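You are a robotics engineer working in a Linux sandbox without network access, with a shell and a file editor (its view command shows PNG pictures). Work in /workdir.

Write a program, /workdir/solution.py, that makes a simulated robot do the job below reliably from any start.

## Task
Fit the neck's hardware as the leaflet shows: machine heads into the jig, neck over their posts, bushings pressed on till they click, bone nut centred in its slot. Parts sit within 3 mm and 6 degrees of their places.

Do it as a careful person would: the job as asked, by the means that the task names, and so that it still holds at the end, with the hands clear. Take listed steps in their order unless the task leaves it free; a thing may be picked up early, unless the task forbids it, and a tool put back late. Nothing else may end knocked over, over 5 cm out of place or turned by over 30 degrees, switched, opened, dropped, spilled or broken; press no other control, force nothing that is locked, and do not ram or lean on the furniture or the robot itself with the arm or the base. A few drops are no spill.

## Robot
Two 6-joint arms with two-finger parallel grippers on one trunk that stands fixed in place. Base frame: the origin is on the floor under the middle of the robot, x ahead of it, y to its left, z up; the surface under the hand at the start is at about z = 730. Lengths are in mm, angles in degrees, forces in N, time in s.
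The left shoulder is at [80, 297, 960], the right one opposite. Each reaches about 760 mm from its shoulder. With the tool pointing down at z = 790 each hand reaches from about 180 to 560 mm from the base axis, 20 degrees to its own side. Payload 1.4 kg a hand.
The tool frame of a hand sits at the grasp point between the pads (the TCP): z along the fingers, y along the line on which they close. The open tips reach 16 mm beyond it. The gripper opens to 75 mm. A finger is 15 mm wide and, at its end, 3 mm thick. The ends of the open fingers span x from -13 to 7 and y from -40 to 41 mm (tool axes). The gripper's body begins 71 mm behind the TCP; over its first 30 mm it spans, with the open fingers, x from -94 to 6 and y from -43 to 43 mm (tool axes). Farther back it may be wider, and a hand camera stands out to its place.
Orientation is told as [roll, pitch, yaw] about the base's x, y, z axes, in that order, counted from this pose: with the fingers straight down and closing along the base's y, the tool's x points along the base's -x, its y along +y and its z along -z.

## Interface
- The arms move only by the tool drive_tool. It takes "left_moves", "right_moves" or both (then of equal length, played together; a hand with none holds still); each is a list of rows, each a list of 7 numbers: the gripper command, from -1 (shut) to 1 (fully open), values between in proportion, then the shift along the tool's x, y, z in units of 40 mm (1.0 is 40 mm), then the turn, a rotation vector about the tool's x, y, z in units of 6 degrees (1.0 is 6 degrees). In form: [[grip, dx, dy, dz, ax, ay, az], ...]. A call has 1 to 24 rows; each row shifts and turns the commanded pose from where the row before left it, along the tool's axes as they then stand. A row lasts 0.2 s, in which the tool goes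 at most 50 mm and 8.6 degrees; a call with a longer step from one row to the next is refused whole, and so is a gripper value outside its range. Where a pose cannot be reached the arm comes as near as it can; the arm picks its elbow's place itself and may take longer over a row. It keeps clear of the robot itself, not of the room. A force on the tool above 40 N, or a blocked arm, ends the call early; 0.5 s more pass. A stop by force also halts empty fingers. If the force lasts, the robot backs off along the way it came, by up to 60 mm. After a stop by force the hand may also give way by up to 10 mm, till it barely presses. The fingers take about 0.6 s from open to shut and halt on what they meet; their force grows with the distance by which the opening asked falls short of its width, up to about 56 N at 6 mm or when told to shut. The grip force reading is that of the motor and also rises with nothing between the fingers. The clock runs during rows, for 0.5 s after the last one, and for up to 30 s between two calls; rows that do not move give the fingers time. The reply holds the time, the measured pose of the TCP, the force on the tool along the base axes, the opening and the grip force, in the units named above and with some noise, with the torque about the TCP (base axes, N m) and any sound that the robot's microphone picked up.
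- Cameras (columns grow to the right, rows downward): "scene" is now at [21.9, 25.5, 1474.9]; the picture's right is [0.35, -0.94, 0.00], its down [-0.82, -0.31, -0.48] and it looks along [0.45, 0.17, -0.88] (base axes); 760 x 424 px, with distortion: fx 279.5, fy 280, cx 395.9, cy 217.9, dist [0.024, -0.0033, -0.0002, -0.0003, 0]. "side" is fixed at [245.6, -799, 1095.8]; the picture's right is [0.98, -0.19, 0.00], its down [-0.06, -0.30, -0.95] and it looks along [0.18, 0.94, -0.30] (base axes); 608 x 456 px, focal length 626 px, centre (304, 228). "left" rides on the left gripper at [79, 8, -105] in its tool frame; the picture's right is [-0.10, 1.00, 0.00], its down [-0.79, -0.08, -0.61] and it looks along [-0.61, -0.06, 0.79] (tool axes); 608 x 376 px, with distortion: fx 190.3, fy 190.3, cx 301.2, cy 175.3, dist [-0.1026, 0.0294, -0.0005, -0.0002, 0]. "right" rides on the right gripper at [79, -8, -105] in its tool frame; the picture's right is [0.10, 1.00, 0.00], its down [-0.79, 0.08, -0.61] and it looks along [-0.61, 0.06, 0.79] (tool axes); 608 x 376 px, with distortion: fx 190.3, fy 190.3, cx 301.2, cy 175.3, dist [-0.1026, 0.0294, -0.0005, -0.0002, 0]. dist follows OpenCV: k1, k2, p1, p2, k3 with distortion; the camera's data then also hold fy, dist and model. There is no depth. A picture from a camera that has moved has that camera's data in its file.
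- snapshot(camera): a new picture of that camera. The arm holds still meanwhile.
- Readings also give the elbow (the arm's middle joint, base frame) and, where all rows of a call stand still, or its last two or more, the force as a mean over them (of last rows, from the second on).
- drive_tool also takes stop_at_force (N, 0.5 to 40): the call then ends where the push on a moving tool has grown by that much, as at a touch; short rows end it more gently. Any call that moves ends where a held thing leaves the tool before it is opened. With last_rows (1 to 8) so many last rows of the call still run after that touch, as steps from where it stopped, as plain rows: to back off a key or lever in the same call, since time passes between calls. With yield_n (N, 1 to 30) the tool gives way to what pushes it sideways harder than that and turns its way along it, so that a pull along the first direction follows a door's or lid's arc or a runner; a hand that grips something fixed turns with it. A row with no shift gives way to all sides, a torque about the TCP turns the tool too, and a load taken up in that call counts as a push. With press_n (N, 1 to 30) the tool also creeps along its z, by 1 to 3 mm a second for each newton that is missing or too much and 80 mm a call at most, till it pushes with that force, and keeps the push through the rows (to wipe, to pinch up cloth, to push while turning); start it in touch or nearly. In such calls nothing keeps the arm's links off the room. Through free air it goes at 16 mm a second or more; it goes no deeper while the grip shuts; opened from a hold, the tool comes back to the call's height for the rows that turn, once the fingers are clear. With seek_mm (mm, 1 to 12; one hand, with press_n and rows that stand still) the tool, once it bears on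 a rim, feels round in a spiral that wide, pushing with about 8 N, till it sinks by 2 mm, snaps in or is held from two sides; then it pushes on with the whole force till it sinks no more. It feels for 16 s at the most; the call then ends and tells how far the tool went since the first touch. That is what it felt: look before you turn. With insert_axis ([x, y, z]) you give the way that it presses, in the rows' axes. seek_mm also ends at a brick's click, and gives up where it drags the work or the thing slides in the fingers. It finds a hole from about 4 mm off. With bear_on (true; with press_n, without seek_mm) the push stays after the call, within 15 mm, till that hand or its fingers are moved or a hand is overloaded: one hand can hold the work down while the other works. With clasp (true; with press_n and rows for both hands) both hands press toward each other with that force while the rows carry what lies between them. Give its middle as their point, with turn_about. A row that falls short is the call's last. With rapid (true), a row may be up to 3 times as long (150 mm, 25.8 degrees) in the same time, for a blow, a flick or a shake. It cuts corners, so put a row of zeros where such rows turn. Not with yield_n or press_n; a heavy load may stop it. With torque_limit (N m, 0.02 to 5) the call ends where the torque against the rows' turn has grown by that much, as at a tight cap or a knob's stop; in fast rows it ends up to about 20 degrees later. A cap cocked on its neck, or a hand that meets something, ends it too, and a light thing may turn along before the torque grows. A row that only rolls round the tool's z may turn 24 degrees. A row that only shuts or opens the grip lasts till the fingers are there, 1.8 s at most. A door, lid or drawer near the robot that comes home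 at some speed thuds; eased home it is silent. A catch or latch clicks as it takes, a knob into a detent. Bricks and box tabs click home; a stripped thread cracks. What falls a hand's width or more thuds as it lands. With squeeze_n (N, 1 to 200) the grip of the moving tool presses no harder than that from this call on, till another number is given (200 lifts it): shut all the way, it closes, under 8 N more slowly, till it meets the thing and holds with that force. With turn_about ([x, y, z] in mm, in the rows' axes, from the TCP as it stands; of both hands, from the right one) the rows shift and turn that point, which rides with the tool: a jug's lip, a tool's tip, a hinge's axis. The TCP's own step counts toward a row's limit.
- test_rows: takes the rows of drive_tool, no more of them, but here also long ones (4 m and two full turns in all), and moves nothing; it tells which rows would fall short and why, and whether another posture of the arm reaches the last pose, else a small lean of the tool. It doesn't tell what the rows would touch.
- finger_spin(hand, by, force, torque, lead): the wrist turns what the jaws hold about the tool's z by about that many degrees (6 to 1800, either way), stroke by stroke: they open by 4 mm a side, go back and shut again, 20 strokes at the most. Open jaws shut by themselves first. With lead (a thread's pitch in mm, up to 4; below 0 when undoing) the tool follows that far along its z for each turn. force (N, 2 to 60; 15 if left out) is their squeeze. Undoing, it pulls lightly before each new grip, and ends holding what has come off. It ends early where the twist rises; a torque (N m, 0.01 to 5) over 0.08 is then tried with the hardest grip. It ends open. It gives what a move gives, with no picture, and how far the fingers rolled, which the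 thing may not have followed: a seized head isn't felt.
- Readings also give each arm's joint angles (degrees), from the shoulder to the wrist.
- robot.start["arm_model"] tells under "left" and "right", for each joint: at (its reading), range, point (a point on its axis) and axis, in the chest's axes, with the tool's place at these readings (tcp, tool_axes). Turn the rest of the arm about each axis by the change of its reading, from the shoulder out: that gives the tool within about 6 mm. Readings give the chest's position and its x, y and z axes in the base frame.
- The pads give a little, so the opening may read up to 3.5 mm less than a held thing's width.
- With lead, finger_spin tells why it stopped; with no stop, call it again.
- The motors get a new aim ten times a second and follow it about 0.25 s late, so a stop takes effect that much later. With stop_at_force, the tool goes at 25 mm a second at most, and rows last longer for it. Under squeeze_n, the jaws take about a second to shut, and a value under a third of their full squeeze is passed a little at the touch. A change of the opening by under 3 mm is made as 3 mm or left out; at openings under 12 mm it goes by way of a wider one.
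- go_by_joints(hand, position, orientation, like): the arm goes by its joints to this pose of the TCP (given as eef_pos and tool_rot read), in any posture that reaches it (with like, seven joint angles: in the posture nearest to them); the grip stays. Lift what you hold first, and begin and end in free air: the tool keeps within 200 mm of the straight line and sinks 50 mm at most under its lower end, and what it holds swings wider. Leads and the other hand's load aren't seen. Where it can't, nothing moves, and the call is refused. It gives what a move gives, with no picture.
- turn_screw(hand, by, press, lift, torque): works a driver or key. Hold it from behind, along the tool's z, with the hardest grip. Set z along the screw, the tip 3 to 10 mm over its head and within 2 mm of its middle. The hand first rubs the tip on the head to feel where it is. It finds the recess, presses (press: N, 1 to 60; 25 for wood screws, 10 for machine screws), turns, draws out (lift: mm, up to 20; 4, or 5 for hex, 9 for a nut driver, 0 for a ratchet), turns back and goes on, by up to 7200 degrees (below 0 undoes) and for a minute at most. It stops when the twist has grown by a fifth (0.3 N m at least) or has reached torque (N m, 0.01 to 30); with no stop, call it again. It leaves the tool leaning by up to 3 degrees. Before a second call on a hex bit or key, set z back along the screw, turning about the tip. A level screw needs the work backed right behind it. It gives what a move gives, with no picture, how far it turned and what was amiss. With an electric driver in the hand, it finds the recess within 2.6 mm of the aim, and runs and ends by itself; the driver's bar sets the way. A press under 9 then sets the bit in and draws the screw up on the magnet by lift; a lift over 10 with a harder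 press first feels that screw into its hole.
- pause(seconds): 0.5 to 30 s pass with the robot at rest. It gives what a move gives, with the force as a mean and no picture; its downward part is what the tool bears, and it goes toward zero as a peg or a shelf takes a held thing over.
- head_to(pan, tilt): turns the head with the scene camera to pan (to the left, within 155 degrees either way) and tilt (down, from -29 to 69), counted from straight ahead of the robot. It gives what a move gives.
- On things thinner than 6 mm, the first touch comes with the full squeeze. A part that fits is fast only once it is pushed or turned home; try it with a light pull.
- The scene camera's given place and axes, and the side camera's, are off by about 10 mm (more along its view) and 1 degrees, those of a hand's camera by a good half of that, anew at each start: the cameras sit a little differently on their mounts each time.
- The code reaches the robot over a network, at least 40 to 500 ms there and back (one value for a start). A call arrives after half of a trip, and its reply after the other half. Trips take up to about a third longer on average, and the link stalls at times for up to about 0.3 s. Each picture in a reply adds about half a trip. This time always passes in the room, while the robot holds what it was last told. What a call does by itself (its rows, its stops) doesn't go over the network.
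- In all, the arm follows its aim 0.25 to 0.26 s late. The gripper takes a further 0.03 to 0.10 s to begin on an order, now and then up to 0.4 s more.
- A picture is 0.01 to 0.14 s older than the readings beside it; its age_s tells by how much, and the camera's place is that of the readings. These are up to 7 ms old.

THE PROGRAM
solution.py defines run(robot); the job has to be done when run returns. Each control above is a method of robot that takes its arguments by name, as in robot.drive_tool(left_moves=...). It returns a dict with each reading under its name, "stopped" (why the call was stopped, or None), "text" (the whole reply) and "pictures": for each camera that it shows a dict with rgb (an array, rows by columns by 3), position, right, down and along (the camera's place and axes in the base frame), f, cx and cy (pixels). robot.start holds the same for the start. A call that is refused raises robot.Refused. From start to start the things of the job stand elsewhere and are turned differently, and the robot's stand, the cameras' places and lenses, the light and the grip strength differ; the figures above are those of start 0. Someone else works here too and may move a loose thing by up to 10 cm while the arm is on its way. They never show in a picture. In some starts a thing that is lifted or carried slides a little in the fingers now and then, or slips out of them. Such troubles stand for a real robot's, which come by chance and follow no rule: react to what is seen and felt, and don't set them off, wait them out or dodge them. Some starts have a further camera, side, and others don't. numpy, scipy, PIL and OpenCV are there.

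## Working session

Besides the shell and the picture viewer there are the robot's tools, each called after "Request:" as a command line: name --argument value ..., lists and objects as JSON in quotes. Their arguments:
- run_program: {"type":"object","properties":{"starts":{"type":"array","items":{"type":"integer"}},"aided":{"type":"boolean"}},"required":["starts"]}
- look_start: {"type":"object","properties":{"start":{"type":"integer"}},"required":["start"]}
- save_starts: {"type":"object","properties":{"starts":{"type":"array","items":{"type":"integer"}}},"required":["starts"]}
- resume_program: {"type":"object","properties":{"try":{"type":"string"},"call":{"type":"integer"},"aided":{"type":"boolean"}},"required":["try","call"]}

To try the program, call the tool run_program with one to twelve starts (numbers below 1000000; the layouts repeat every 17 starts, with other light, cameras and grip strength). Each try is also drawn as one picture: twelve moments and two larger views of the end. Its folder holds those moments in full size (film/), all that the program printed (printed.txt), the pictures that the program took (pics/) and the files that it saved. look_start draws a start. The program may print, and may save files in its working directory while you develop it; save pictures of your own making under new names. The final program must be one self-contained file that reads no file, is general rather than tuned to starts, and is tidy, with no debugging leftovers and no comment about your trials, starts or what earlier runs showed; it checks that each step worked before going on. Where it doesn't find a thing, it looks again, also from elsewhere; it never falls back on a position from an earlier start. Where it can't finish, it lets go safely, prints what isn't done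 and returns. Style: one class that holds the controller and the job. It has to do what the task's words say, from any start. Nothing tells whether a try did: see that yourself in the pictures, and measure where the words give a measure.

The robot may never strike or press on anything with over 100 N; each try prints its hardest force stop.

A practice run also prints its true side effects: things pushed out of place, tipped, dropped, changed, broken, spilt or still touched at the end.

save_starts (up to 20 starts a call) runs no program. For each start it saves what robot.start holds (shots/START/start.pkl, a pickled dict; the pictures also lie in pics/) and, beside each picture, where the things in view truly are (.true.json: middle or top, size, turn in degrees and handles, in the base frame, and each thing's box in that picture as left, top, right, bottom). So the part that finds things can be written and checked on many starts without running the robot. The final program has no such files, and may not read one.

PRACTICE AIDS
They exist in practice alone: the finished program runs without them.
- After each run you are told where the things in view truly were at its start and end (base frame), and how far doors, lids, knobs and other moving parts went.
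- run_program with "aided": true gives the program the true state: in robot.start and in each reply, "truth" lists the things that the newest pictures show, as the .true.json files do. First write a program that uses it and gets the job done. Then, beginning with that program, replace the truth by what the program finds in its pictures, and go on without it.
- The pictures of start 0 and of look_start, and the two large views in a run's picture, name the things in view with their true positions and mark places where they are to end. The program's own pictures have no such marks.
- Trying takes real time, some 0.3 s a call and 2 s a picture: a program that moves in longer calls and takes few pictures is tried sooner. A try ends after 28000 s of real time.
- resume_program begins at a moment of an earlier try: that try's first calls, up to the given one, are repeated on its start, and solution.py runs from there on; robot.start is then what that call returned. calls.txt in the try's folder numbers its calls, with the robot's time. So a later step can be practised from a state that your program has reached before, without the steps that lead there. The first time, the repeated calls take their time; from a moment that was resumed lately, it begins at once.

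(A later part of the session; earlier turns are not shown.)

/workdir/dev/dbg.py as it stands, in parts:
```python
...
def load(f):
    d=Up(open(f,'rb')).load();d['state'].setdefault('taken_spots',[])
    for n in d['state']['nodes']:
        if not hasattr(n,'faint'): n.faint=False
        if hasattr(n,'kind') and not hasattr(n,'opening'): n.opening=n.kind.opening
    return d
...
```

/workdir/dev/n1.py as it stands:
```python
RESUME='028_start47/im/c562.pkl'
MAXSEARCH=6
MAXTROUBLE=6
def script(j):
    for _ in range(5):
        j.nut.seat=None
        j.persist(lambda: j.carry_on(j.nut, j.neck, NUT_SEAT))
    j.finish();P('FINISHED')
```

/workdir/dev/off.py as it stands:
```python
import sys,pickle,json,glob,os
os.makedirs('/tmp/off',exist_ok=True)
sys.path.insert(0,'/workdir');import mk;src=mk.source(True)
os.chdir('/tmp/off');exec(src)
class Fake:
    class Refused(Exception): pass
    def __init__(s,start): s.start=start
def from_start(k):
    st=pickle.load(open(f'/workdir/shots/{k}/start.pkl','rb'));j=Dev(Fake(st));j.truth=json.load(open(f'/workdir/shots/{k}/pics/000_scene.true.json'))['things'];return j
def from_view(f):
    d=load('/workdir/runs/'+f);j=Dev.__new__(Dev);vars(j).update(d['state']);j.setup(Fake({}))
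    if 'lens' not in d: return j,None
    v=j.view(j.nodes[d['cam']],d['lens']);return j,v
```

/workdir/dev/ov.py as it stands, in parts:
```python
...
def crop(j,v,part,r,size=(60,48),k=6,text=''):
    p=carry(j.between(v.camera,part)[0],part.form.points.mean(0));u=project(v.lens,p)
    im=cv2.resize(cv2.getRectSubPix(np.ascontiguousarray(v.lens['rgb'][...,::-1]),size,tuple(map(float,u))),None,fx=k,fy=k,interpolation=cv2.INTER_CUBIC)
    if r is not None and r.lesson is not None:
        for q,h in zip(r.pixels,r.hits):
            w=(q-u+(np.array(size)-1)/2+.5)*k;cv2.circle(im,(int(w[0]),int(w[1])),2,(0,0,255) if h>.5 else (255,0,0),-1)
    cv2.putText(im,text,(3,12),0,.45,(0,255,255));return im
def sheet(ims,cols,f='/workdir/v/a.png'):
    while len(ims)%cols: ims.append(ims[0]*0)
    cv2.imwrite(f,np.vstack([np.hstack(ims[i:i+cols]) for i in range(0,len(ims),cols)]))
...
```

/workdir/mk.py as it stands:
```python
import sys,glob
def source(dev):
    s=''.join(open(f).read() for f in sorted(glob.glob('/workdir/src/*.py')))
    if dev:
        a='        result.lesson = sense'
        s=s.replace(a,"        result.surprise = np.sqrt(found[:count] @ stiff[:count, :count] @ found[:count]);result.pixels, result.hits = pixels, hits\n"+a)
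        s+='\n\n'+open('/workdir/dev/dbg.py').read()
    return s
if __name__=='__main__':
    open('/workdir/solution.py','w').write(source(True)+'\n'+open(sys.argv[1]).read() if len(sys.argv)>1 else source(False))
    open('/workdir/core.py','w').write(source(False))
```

```bash
cd /workdir; for s in 126 139; do echo "=== $s"; n=$(grep -n "does not go into" runs/053_start$s/log.txt | head -1 | cut -d: -f1); sed -n "$((n-48)),$((n+14))p" runs/053_start$s/log.txt | grep -vE "^    match " | cut -c1-190; done
```

```text
=== 126
   in hand treb14 [-0.02 -0.15  0.49]
    fingers 0 -> 4.6
    moved 5 short [-0.05 -0.21 -0.27  0.15 -0.03  0.  ] [ 1.4 -0.6  2.9] F [-0.7, -0.2, -0.5]
VIEW 42 left t=358.9 call=178 cpu=45 [477.4 29.6 793.7 y-77 t15]
      treb14 True [-60.9 -164.1 16.8 y74.0 l0.4] err [-0.3 -0.1  0.2] true treb [486.0, 52.0, 774.0] y164.0 l1
    moved 21 short [-0.17 -0.26  0.2  -0.16 -0.16 -0.36] [0.8 0.9 1.3] F [1.7, -2.3, -0.9]
VIEW 43 left t=368.6 call=182 cpu=46 [496.3 40.5 800.6 y15 t15]
      treb14 True [-42.5 -152.7 23.4 y164.6 l0.4] err [-0.3 -0.4 -0. ] true treb [486.0, 50.0, 781.0] y-105.0 l0
VIEW 44 left t=368.6 call=183 cpu=46 [494.9 38.5 799.6 y14 t14]
   bare True
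    moved 4 short [-0.04 -0.02 -0.31  0.14  0.05  0.05] [ 1.3 -0.2  1.5] F [3.1, -1.5, -0.8]
    moved 6 short [ 0.01  0.4  -0.08 -0.17  0.01  0.1 ] [-0.1 -0.1 -3. ] F [-1.5, 0.7, 2.4]
   release treb14 on boar5 [-40.8 -149.3 -1.1 y164.9 l0.1] w 4.6
    fingers 32 -> 31.7
    moved 6 short [ 0.03  0.34 -0.63  0.44 -0.01  0.08] [ 0.3 -0.6 -0.1] F [0.0, 0.1, -0.3]
CARRIED treb14 False
MARK carry call=187 t=378.7
PLAN treb14 [497.8 42.4 740.4 y164.2 l0.0] right from [494.8 40.7 775.7 y29 t25] to jig6 [567.7 -95.6 790.5 y41 t25] cpu 0.4
    moved 21 short [ 0.05  0.07 -0.13 -0.03  0.2  -0.03] [0.5 0.6 0.1] F [-1.1, 0.1, 0.2]
    moved 23 short [ 0.14  0.02 -0.04  0.2   0.15 -0.17] [-1.   0.1 -0.2] F [-2.5, -2.1, -0.5]
VIEW 45 right t=394.1 call=194 cpu=47 [496.6 41.5 832.1 y29 t25]
      treb14 True [-40.5 -149.8 -0.0 y164.8 l0.0] err [-0.4 -0.5  0.5] true treb [488.0, 53.0, 757.0] y-105.0 l0
    moved 5 short [ 0.02 -0.   -0.01 -0.13  0.03  0.04] [0.4 0.5 0.2] F [0.1, -0.5, -0.7]
VIEW 46 right t=397.1 call=196 cpu=47 [498.9 43.7 793.5 y29 t27]
      treb14 True [-40.5 -149.8 -0.0 y164.8 l0.0] err [-0.4 -0.6  0.5] true treb [488.0, 53.0, 757.0] y-105.0 l0
    trim 0.9 -> [0.38 0.32] yaw 0.10 3 kicks [1.4 1.3 1.2 1.7 1.2 1.2]
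    moved 7 short [-0.01  0.09 -0.09  0.12  0.01 -0.  ] [-0.2 -0.3 -0.5] F [-0.6, 0.5, -0.1]
   in hand treb14 [-0.02 -0.25  0.45]
    fingers 0 -> 4.6
    moved 5 short [ 0.18 -0.14 -0.43  0.3   0.09  0.07] [0.1 2.1 3.2] F [1.6, 1.1, -1.1]
VIEW 47 right t=409.0 call=203 cpu=48 [494.6 38.4 793.0 y29 t25]
      treb14 True [-41.8 -149.7 16.1 y165.4 l0.5] err [ 0.3  0.3 -0.3] true treb [486.0, 52.0, 774.0] y-104.0 l1
    moved 13 short [ 0.05  0.2  -0.31 -0.2  -0.15  0.19] [1.3 1.6 0.1] F [-1.8, -0.3, -0.4]
VIEW 48 right t=415.4 call=206 cpu=48 [566.6 -98.1 823.0 y40 t25]
      treb14 True [35.8 -284.3 42.6 y177.7 l9.0] err [-1.3 -1.6  1.9] true treb [563.0, -86.0, 796.0] y-93.0 l11
TROUBLE a machine head does not go into its place call 206 view 48
MARK trouble call=206 t=415.4
SETDOWN treb14 [567.2 -98.4 823.2 y40 t25]
    moved 11 short [-0.18 -0.35  0.35 -0.13 -0.1   0.17] [ 0.6 -1.1  1.5] F [1.3, 1.5, -0.6]
VIEW 49 right t=420.7 call=209 cpu=49 [506.5 -2.9 804.5 y58 t16]
      treb14 True [-32.6 -193.2 21.9 y-164.8 l0.8] err [-0.6 -0.5  1.2] true treb [497.0, 1.0, 778.0] y-76.0 l2
VIEW 50 right t=420.7 call=210 cpu=50 [504.5 -2.6 804.2 y58 t16]
   bare True
    moved 3 short [-0.09 -0.29  0.86  0.31  0.   -0.1 ] [-3.1 -3.2 -1.6] F [2.4, 0.9, 0.0]
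    moved 6 short [-0.05  0.36  1.01 -0.59  0.01  0.  ] [-2.4 -2.3 -7.8] F [2.5, 1.1, 0.6]
   release treb14 on boar5 [-23.9 -189.3 4.1 y-165.0 l1.4] w 4.6
    fingers 32 -> 31.7
    moved 6 short [-0.08  0.51 -0.96  0.43 -0.    0.07] [ 1.2 -0.1 -0.2] F [1.5, 1.3, 0.2]
=== 139
    moved 3 short [-0.29 -0.19  0.01 -0.03 -0.21 -0.11] [ 1.5 -1.7  1.8] F [0.2, -0.2, -0.5]
VIEW 59 right t=523.0 call=250 cpu=57 [556.5 -40.2 807.0 y32 t38]
      bass10 True [73.1 -247.0 26.4 y-3.6 l0.4] err [-4.1 -2.   3. ] true bass [587.0, -48.0, 781.0] y-94.0 l0
    trim 1.9 -> [ 0.31 -0.32] yaw -0.27 3 kicks [1.4 1.  1.5 1.6 1.2 1.2]
    moved 7 short [ 0.02  1.09  0.22  0.17 -0.07 -0.01] [ -4.6  -1.9 -11.7] F [-1.3, -1.7, 3.6]
    moved 4 short [-0.03 -0.02  0.2  -0.39 -0.03  0.01] [ 0.4 -0.  -0.3] F [0.8, 0.0, -0.4]
    moved 3 short [-0.19 -0.15  0.03 -0.19  0.15  0.14] [ 1.8 -1.5  1.6] F [-1.3, -0.2, -0.1]
VIEW 60 right t=535.7 call=257 cpu=58 [559.1 -38.7 807.2 y32 t38]
      bass10 True [75.6 -245.2 26.5 y-3.3 l0.3] err [-3.6 -2.2  2.1] true bass [589.0, -46.0, 782.0] y-94.0 l0
    trim 2.5 -> [ 0.19 -0.43] yaw -0.04 3 kicks [1.6 1.  1.5 1.6 1.3 1.2]
    moved 7 short [ 0.02  1.22  0.28 -0.8  -0.02  0.01] [ -1.9  -0.7 -11.4] F [-1.8, -1.3, 3.8]
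    moved 4 short [ 0.01 -0.06  0.34 -0.51  0.01 -0.  ] [ 0.1  0.2 -0.5] F [2.1, -0.1, -1.1]
    moved 4 short [-0.17 -0.02  0.19 -0.4  -0.09 -0.07] [ 1.1 -1.1 -0.2] F [0.2, -0.5, -1.3]
VIEW 61 right t=548.6 call=264 cpu=58 [557.8 -38.7 808.9 y32 t38]
      bass10 True [75.1 -246.4 28.4 y-3.5 l0.4] err [-4.2 -2.3  2. ] true bass [589.0, -47.0, 784.0] y-95.0 l0
    trim 1.0 -> [ 0.6  -0.32] yaw -0.10 2 kicks [1.7 1.  1.5 1.6 1.1 1.2]
    moved 8 short [ 0.02  1.03  0.24  0.67  0.03 -0.01] [ -6.   -3.  -12.2] F [-1.6, -0.1, 2.7]
    moved 4 short [ 0.    0.26 -0.59  0.71 -0.01  0.09] [-0.   0.1 -0.3] F [-0.2, -0.3, -0.8]
    moved 3 short [-0.25 -0.1  -0.3   0.53 -0.21 -0.11] [ 0.9 -1.7  1.6] F [-1.2, -0.2, -0.4]
VIEW 62 right t=560.1 call=270 cpu=59 [559.5 -40.5 807.1 y32 t39]
      bass10 True [76.4 -246.9 26.8 y-3.8 l0.6] err [-4.  -2.   2.4] true bass [590.0, -48.0, 782.0] y-96.0 l1
    trim 1.9 -> [-0.05 -0.49] yaw -0.06 2 kicks [1.7 1.  1.6 1.8 1.2 1.2]
    moved 7 short [-0.03  1.16  0.27 -0.26 -0.11  0.  ] [ -3.4  -1.8 -11.8] F [-3.4, -1.9, 3.1]
    moved 4 short [ 0.02 -0.02 -0.01 -0.29 -0.09 -0.  ] [0.9 0.9 0.8] F [1.2, 0.1, -0.7]
    moved 3 short [-0.19 -0.11  0.2  -0.35 -0.   -0.09] [ 1.3 -1.5  0.5] F [-0.6, 0.3, -0.4]
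VIEW 63 right t=571.5 call=276 cpu=59 [555.2 -41.5 808.1 y32 t38]
      bass10 True [72.4 -248.1 27.1 y-4.1 l0.6] err [-4.  -2.2  2.7] true bass [586.0, -49.0, 782.0] y-96.0 l1
    trim 1.3 -> [-0.12  0.11] yaw -0.07 4 kicks [1.7 1.  1.6 1.8 1.1 1.2]
    moved 7 short [-0.02  1.06 -0.04  0.87 -0.09 -0.09] [ -5.3  -2.7 -11.2] F [-2.3, -1.8, 2.2]
    moved 4 short [ 0.01 -0.11  0.01  0.2  -0.1   0.09] [-0.7  0.2  0.5] F [0.8, 1.1, -0.3]
    moved 3 short [-0.19 -0.2  -0.02 -0.07  0.    0.19] [ 1.6 -1.1  2.2] F [-0.1, -0.5, -0.8]
VIEW 64 right t=585.9 call=284 cpu=60 [560.4 -38.4 806.6 y33 t38]
      bass10 True [77.0 -244.4 26.2 y-4.4 l0.4] err [-3.3 -2.6  2.8] true bass [590.0, -45.0, 781.0] y-97.0 l1
    trim 1.9 -> [ 0.43 -0.06] yaw -0.07 3 kicks [1.6 1.  1.7 1.7 1.2 1.2]
    moved 7 short [0.06 1.05 0.25 0.59 0.01 0.  ] [ -6.1  -2.5 -12.4] F [-1.7, -1.0, 1.7]
    moved 4 short [-0.07 -0.03 -0.21  0.47 -0.11 -0.  ] [-0.3 -0.5  0.6] F [0.5, 0.2, -0.8]
TROUBLE a machine head does not go into its place call 289 view 64
MARK trouble call=289 t=596.5
SETDOWN bass10 [564.9 -36.9 817.8 y35 t39]
    moved 14 short [ 0.06  0.26 -0.13 -0.32 -0.07  0.14] [ 1.   1.3 -0.5] F [-0.7, -0.1, 0.4]
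VIEW 65 right t=601.6 call=292 cpu=60 [433.0 -125.6 806.1 y22 t38]
      bass10 True [-51.7 -332.2 25.8 y-16.5 l0.4] err [-3.8 -1.6  2.2] true bass [461.0, -137.0, 781.0] y-108.0 l0
VIEW 66 right t=601.6 call=293 cpu=61 [432.4 -126.1 806.4 y22 t38]
   bare True
    moved 5 short [ 0.03 -0.03  0.2  -0.23  0.27 -0.21] [-0.2 -0.9 -0.3] F [-0.5, 0.0, -0.6]
    moved 7 short [-0.19  0.87  0.12 -0.38 -0.01 -0.1 ] [-1.3 -2.2 -5.6] F [-2.2, -0.4, 3.4]
   release bass10 on boar5 [-48.7 -326.7 1.7 y-14.9 l0.5] w 4.5
    fingers 32 -> 31.5
    moved 6 short [-0.13  0.05  0.25  0.26 -0.09 -0.01] [-2.2 -1.8 -2.1] F [0.2, 0.2, -0.4]
```

```bash
cd /workdir; cat dev/drop.py; ls runs | sed 's/_start.*//' | uniq -c | tr '\n' ' '
```

```text
MAXSEARCH=30
MAXTROUBLE=30
DROP={'machine head':0.3,'bushing':0.45,'nut':0.9}
class Dev(Dev):
    drop=None
    def travel(s,hand,goal):
        held=[p for p in s.parts if p.parent is hand and p is not s.neck]
        rng=np.random.RandomState(int(s.reply['time_s']*10)+s.calls)
        if held and rng.rand()<DROP[held[0].name] and not getattr(held[0],'dropped',0) and not getattr(s,'clearing',0): s.drop=held[0],rng.rand()
        super().travel(hand,goal)
    def empty_hands(s):
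        s.clearing=1
        try: super().empty_hands()
        finally: s.clearing=0
    def command(s,hand,path,rapid=False):
        if not s.drop: return super().command(hand,path,rapid)
        (part,u),s.drop=s.drop,None
        rows=[];aims=[]
        for goal in s.nominal_tool(hand,np.clip(path,*hand.limits.T))[0]:
            r=s.rows_to(hand,goal,hand.aim);rows+=r;hand.aim=goal
        k=int(min(4+u*(len(rows)-10),21));rows=rows[:k+2]
        for r in rows[k:]: r[0]=(s.opening(hand)+14)/37.5-1
        s.take(s.robot.drive_tool(**{hand.name+'_moves':rows}));s.set_fingers(hand,0);s.take_aim(hand)
        part.dropped=1;s.fell=part
        P('DROPPED',nm(part),'row',k,desc(s.between(s.board,part)[0]))
        raise RuntimeError('dropped')
    def look_down_at(s,*a,**k):
        v=super().look_down_at(*a,**k)
        if getattr(s,'fell',None) is not None and v is not None:
            p,s.fell=s.fell,None;s.stations=0
            P('LANDED',nm(p),'view',v.n,s.versus(p))
        s.stations=getattr(s,'stations',-99)+1
        if s.stations>7 and any(not p.found for p in s.parts): raise KeyError('not found in 7 stations')
        return v
    def search(s,parts,near=None):
        s.stations=0 if near is not None else -99;super().search(parts,near)
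def script(j):
    j.work();j.finish();P('FINISHED')
      1 002       1 003       2 004       1 005       5 006       2 007       1 008       2 009       2 010       1 011       1 012       1 013       1 014       1 015       1 016       4 017       3 018       1 019       2 020       2 021       1 022       1 023       1 024       6 025      12 026      12 027      12 028      12 029       1 030       1 031       1 032      12 033      12 034      10 035      12 036       2 037       1 038       1 039       1 040       1 041       1 042       1 043       1 044      12 045       1 046       1 047      12 048       1 049       1 050       1 051       1 052      12 053 
```

```bash
cd /workdir; grep -nE "PLAN nut|^VIEW|GAUGE" runs/053_start136/log.txt | tail -14 | cut -c1-140; cat dev/ov.py; cat dev/x6.py | head -40; ls dev/x*.py dev/y*.py dev/r*.py dev/n1.py | xargs wc -l
```

```text
868:VIEW 104 right t=739.0 call=413 cpu=85 [345.8 209.0 795.2 y60 t32]
873:VIEW 105 right t=746.8 call=417 cpu=85 [455.0 -137.5 834.6 y15 t29]
880:VIEW 106 right t=750.0 call=419 cpu=85 [456.1 -138.1 815.3 y15 t31]
894:VIEW 107 right t=768.8 call=430 cpu=86 [460.2 -138.4 834.2 y15 t15]
898:VIEW 108 right t=771.5 call=432 cpu=87 [467.7 -132.7 817.0 y15 t17]
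907:PLAN nut8 [365.8 264.3 746.8 y-0.4 l0.0] left from [365.9 264.3 769.9 y-0 t20] to neck7 [481.7 -8.2 806.8 y-0 t20] cpu 0.2
910:VIEW 109 left t=790.6 call=441 cpu=88 [366.6 264.5 823.8 y-0 t20]
915:VIEW 110 left t=793.8 call=443 cpu=88 [377.2 263.8 788.9 y-0 t24]
924:VIEW 111 left t=803.0 call=448 cpu=89 [367.0 265.0 790.9 y-0 t20]
927:VIEW 112 left t=809.2 call=451 cpu=89 [481.3 -6.3 836.3 y-0 t20]
930:VIEW 113 left t=812.0 call=453 cpu=90 [479.8 -7.3 809.4 y-0 t20]
937:VIEW 114 left t=827.0 call=464 cpu=90 [481.6 -7.4 831.0 y-0 t20]
941:VIEW 115 left t=827.0 call=465 cpu=91 [480.8 -8.0 830.9 y-0 t20]
953:GAUGE True [-1.1 91.9 20.2] [-0.3 91.7 19. ] true 0.0
exec(open('/workdir/dev/off.py').read())
def truth_at(j,key,xy):
    T=min([t for t in j.truth if key in t['name']],key=lambda t:np.linalg.norm(t['centre'][:2]-np.array(xy)))
    return T,carry(invert(flat(*j.bc,739)),T['centre'])
def crop(j,v,part,r,size=(60,48),k=6,text=''):
    p=carry(j.between(v.camera,part)[0],part.form.points.mean(0));u=project(v.lens,p)
    im=cv2.resize(cv2.getRectSubPix(np.ascontiguousarray(v.lens['rgb'][...,::-1]),size,tuple(map(float,u))),None,fx=k,fy=k,interpolation=cv2.INTER_CUBIC)
    if r is not None and r.lesson is not None:
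        for q,h in zip(r.pixels,r.hits):
            w=(q-u+(np.array(size)-1)/2+.5)*k;cv2.circle(im,(int(w[0]),int(w[1])),2,(0,0,255) if h>.5 else (255,0,0),-1)
    cv2.putText(im,text,(3,12),0,.45,(0,255,255));return im
def sheet(ims,cols,f='/workdir/v/a.png'):
    while len(ims)%cols: ims.append(ims[0]*0)
    cv2.imwrite(f,np.vstack([np.hstack(ims[i:i+cols]) for i in range(0,len(ims),cols)]))
def big(j,v): j.track(v,*[t for t in(j.board,j.jig,j.neck) if t.found])
def script(j):
    L,R=j.hands;rs=np.random.RandomState(1);rec=[]
    def both(paths):
        out={}
        for h,path in zip(j.hands,paths):
            rows=[]
            for q in path:
                goal=j.nominal_tool(h,q)[0];step=untwist(invert(h.aim)@goal);h.aim=goal
                rows.append([float(v) for v in np.r_[1,step/spread(40,6)]])
            out[h.name+'_moves']=rows
        q0=[h.q for h in j.hands];j.take(j.robot.drive_tool(**out))
        rec.append((q0,paths,[h.q for h in j.hands],[j.nominal_tool(h,h.q)[1][2] for h in j.hands],j.reply['time_s']))
    for x,tilt in ((330,5),(500,15),(620,35)):
        for h,s in ((L,1),(R,-1)):
            j.move(h,pose((x,s*230,900),attitude(0,tilt)))
            if x==500:
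                rp=j.robot.go_by_joints(hand=h.name,position=j.reply[h.name+'_eef_pos'],orientation=j.reply[h.name+'_tool_rot']);h.aim=j.pose_read(h);t=j.reply['time_s'];j.take(rp);P('gbj',six(gap(h.aim,j.pose_read(h))),rp['time_s']-t)
        home=[h.q for h in j.hands];c=[j.solve(h,h.aim,h.q)[0] for h in j.hands]
        for i in range(36):
            n=[2,4,8][i%3];paths=[]
            for k,h in enumerate(j.hands):
                way=np.sign(home[k]-h.q+rs.randn(6)*.7*DEG);size=rs.uniform(0.2,3,6)*DEG*[1,.7,1,1,1,1]
                paths.append([h.q+way*(FRICTION+size*min(1,(m+1)/n))*(.6 if m==0 else 1) for m in range(n+3)])
                paths[-1].insert(0,(c[k]+paths[-1][0])/2);paths[-1].insert(0,(c[k]+paths[-1][0])/2);c[k]=paths[-1][-1]
            both(paths)
    pickle.dump(rec,open('rec.pkl','wb'))
    8 dev/n1.py
   11 dev/r1.py
   10 dev/r2.py
   10 dev/r3.py
   27 dev/x1.py
   41 dev/x2.py
   28 dev/x3.py
   40 dev/x4.py
   47 dev/x5.py
   26 dev/x6.py
    3 dev/y1.py
    4 dev/y2.py
    7 dev/y3.py
  262 total
```

```bash
cd /workdir; cat > /tmp/t3.py <<'EOF'
exec(open('/workdir/dev/ov.py').read())
P=lambda *a:None
ims=[]
for f in ('053_start136/im/110.pkl','053_start136/im/111.pkl','053_start136/im/115.pkl'):
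    j,v=from_view(f);ims.append(crop(j,v,j.nut,None,size=(100,60),k=5))
for s in (130,131,135):
    L=open(f'runs/053_start{s}/log.txt').read().split('PLAN nut')[1]
    n=[int(l.split()[1]) for l in L.split('\n') if l.startswith('VIEW')]
    for k in (n[1],n[2],n[-1]):
        j,v=from_view(f'053_start{s}/im/{k:03d}.pkl');ims.append(crop(j,v,j.nut,None,size=(100,60),k=5))
sheet(ims,3)
EOF
python /tmp/t3.py; python - <<'EOF'
import json,glob
for t in json.load(open(glob.glob('/workdir/shots/0/pics/*scene*.true.json')[0])):
    if 'nut' in str(t): print(t)
EOF
```

```text
Traceback (most recent call last):
  File "/tmp/t3.py", line 7, in <module>
    L=open(f'runs/053_start{s}/log.txt').read().split('PLAN nut')[1]
      ~~~~^^^^^^^^^^^^^^^^^^^^^^^^^^^^^^
FileNotFoundError: [Errno 2] No such file or directory: 'runs/053_start130/log.txt'
```

View /workdir/v/a.png

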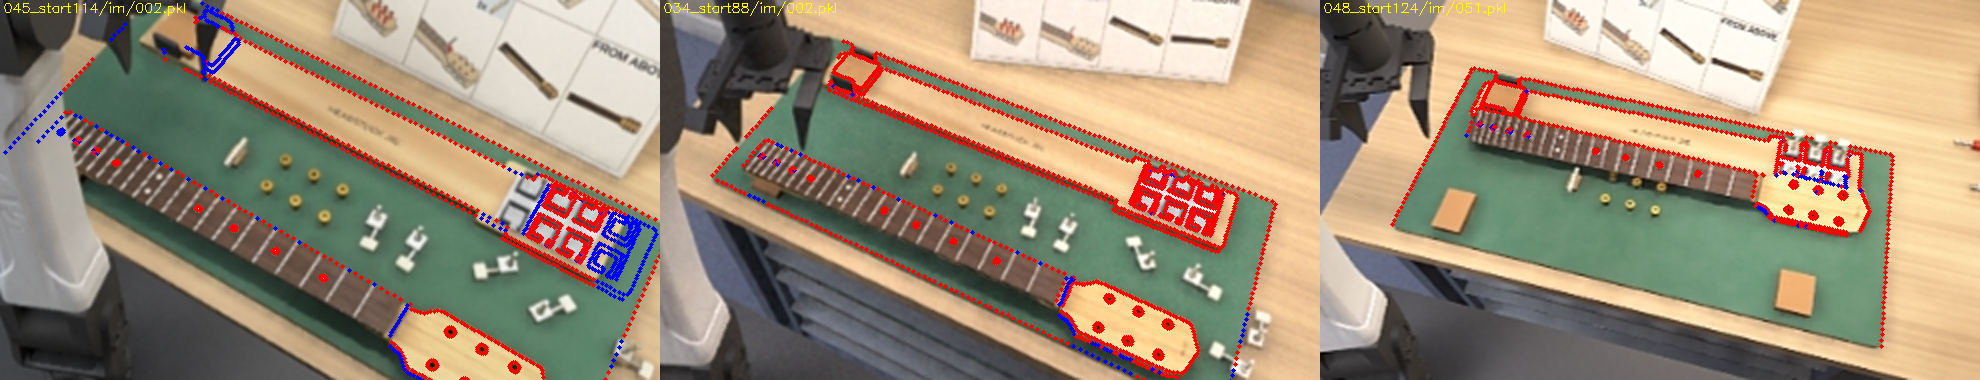

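```bash
cd /workdir; sed -i "s#open(f'runs/#open(f'/workdir/runs/#" /tmp/t3.py; python /tmp/t3.py; ls shots | head -3; python - <<'EOF'
import json,glob
d=json.load(open(glob.glob('/workdir/shots/*/pics/*scene*.true.json')[0]))
for t in (d if isinstance(d,list) else d.get('things',d)):
    if 'nut' in str(t): print(t)
EOF
```

```text
0
1
10
{'name': 'bone string nut', 'centre': [473.0, 320.0, 752.0], 'size': [5.0, 43.0, 10.0], 'yaw': -90.0, 'tilt': 0, 'foot_top_z': [747.0, 757.0], 'box': [362, 184, 370, 197]}
```

View /workdir/v/a.png

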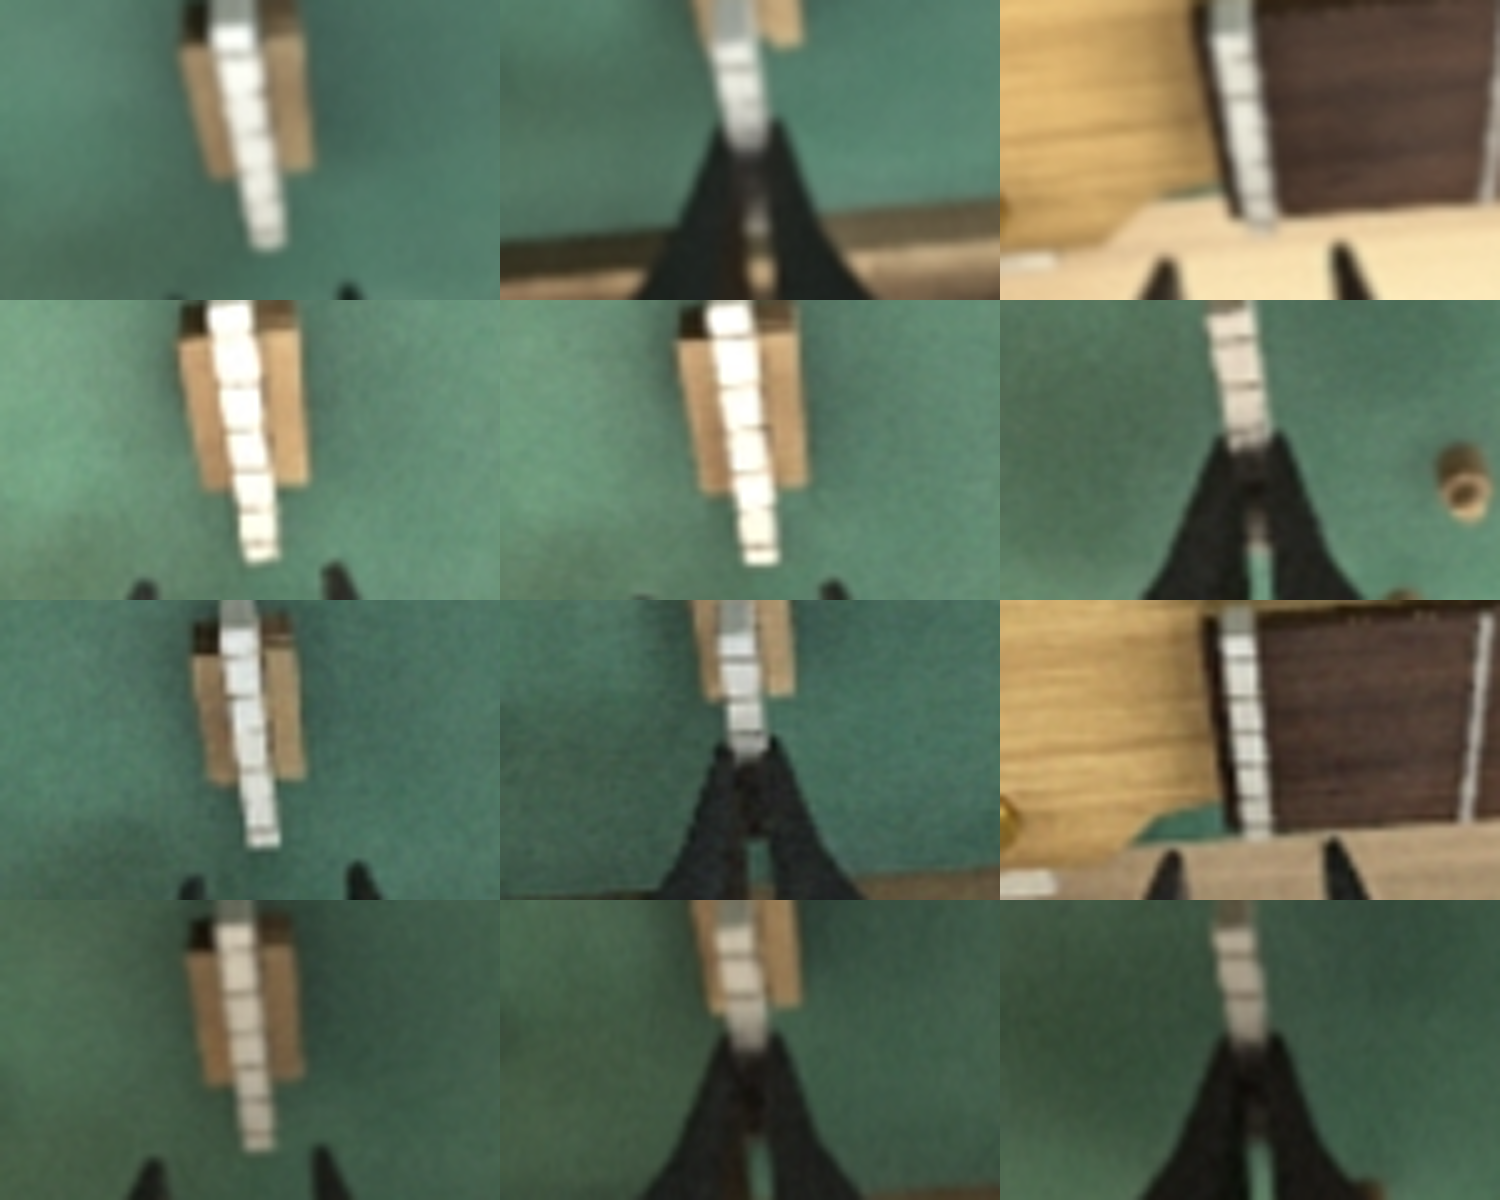

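```bash
cd /workdir; sed -i "s/^DROP=.*/DROP={'machine head':0.25,'bushing':0.4,'nut':0}/" dev/drop.py; python mk.py dev/drop.py
```

```text
(no output)
```

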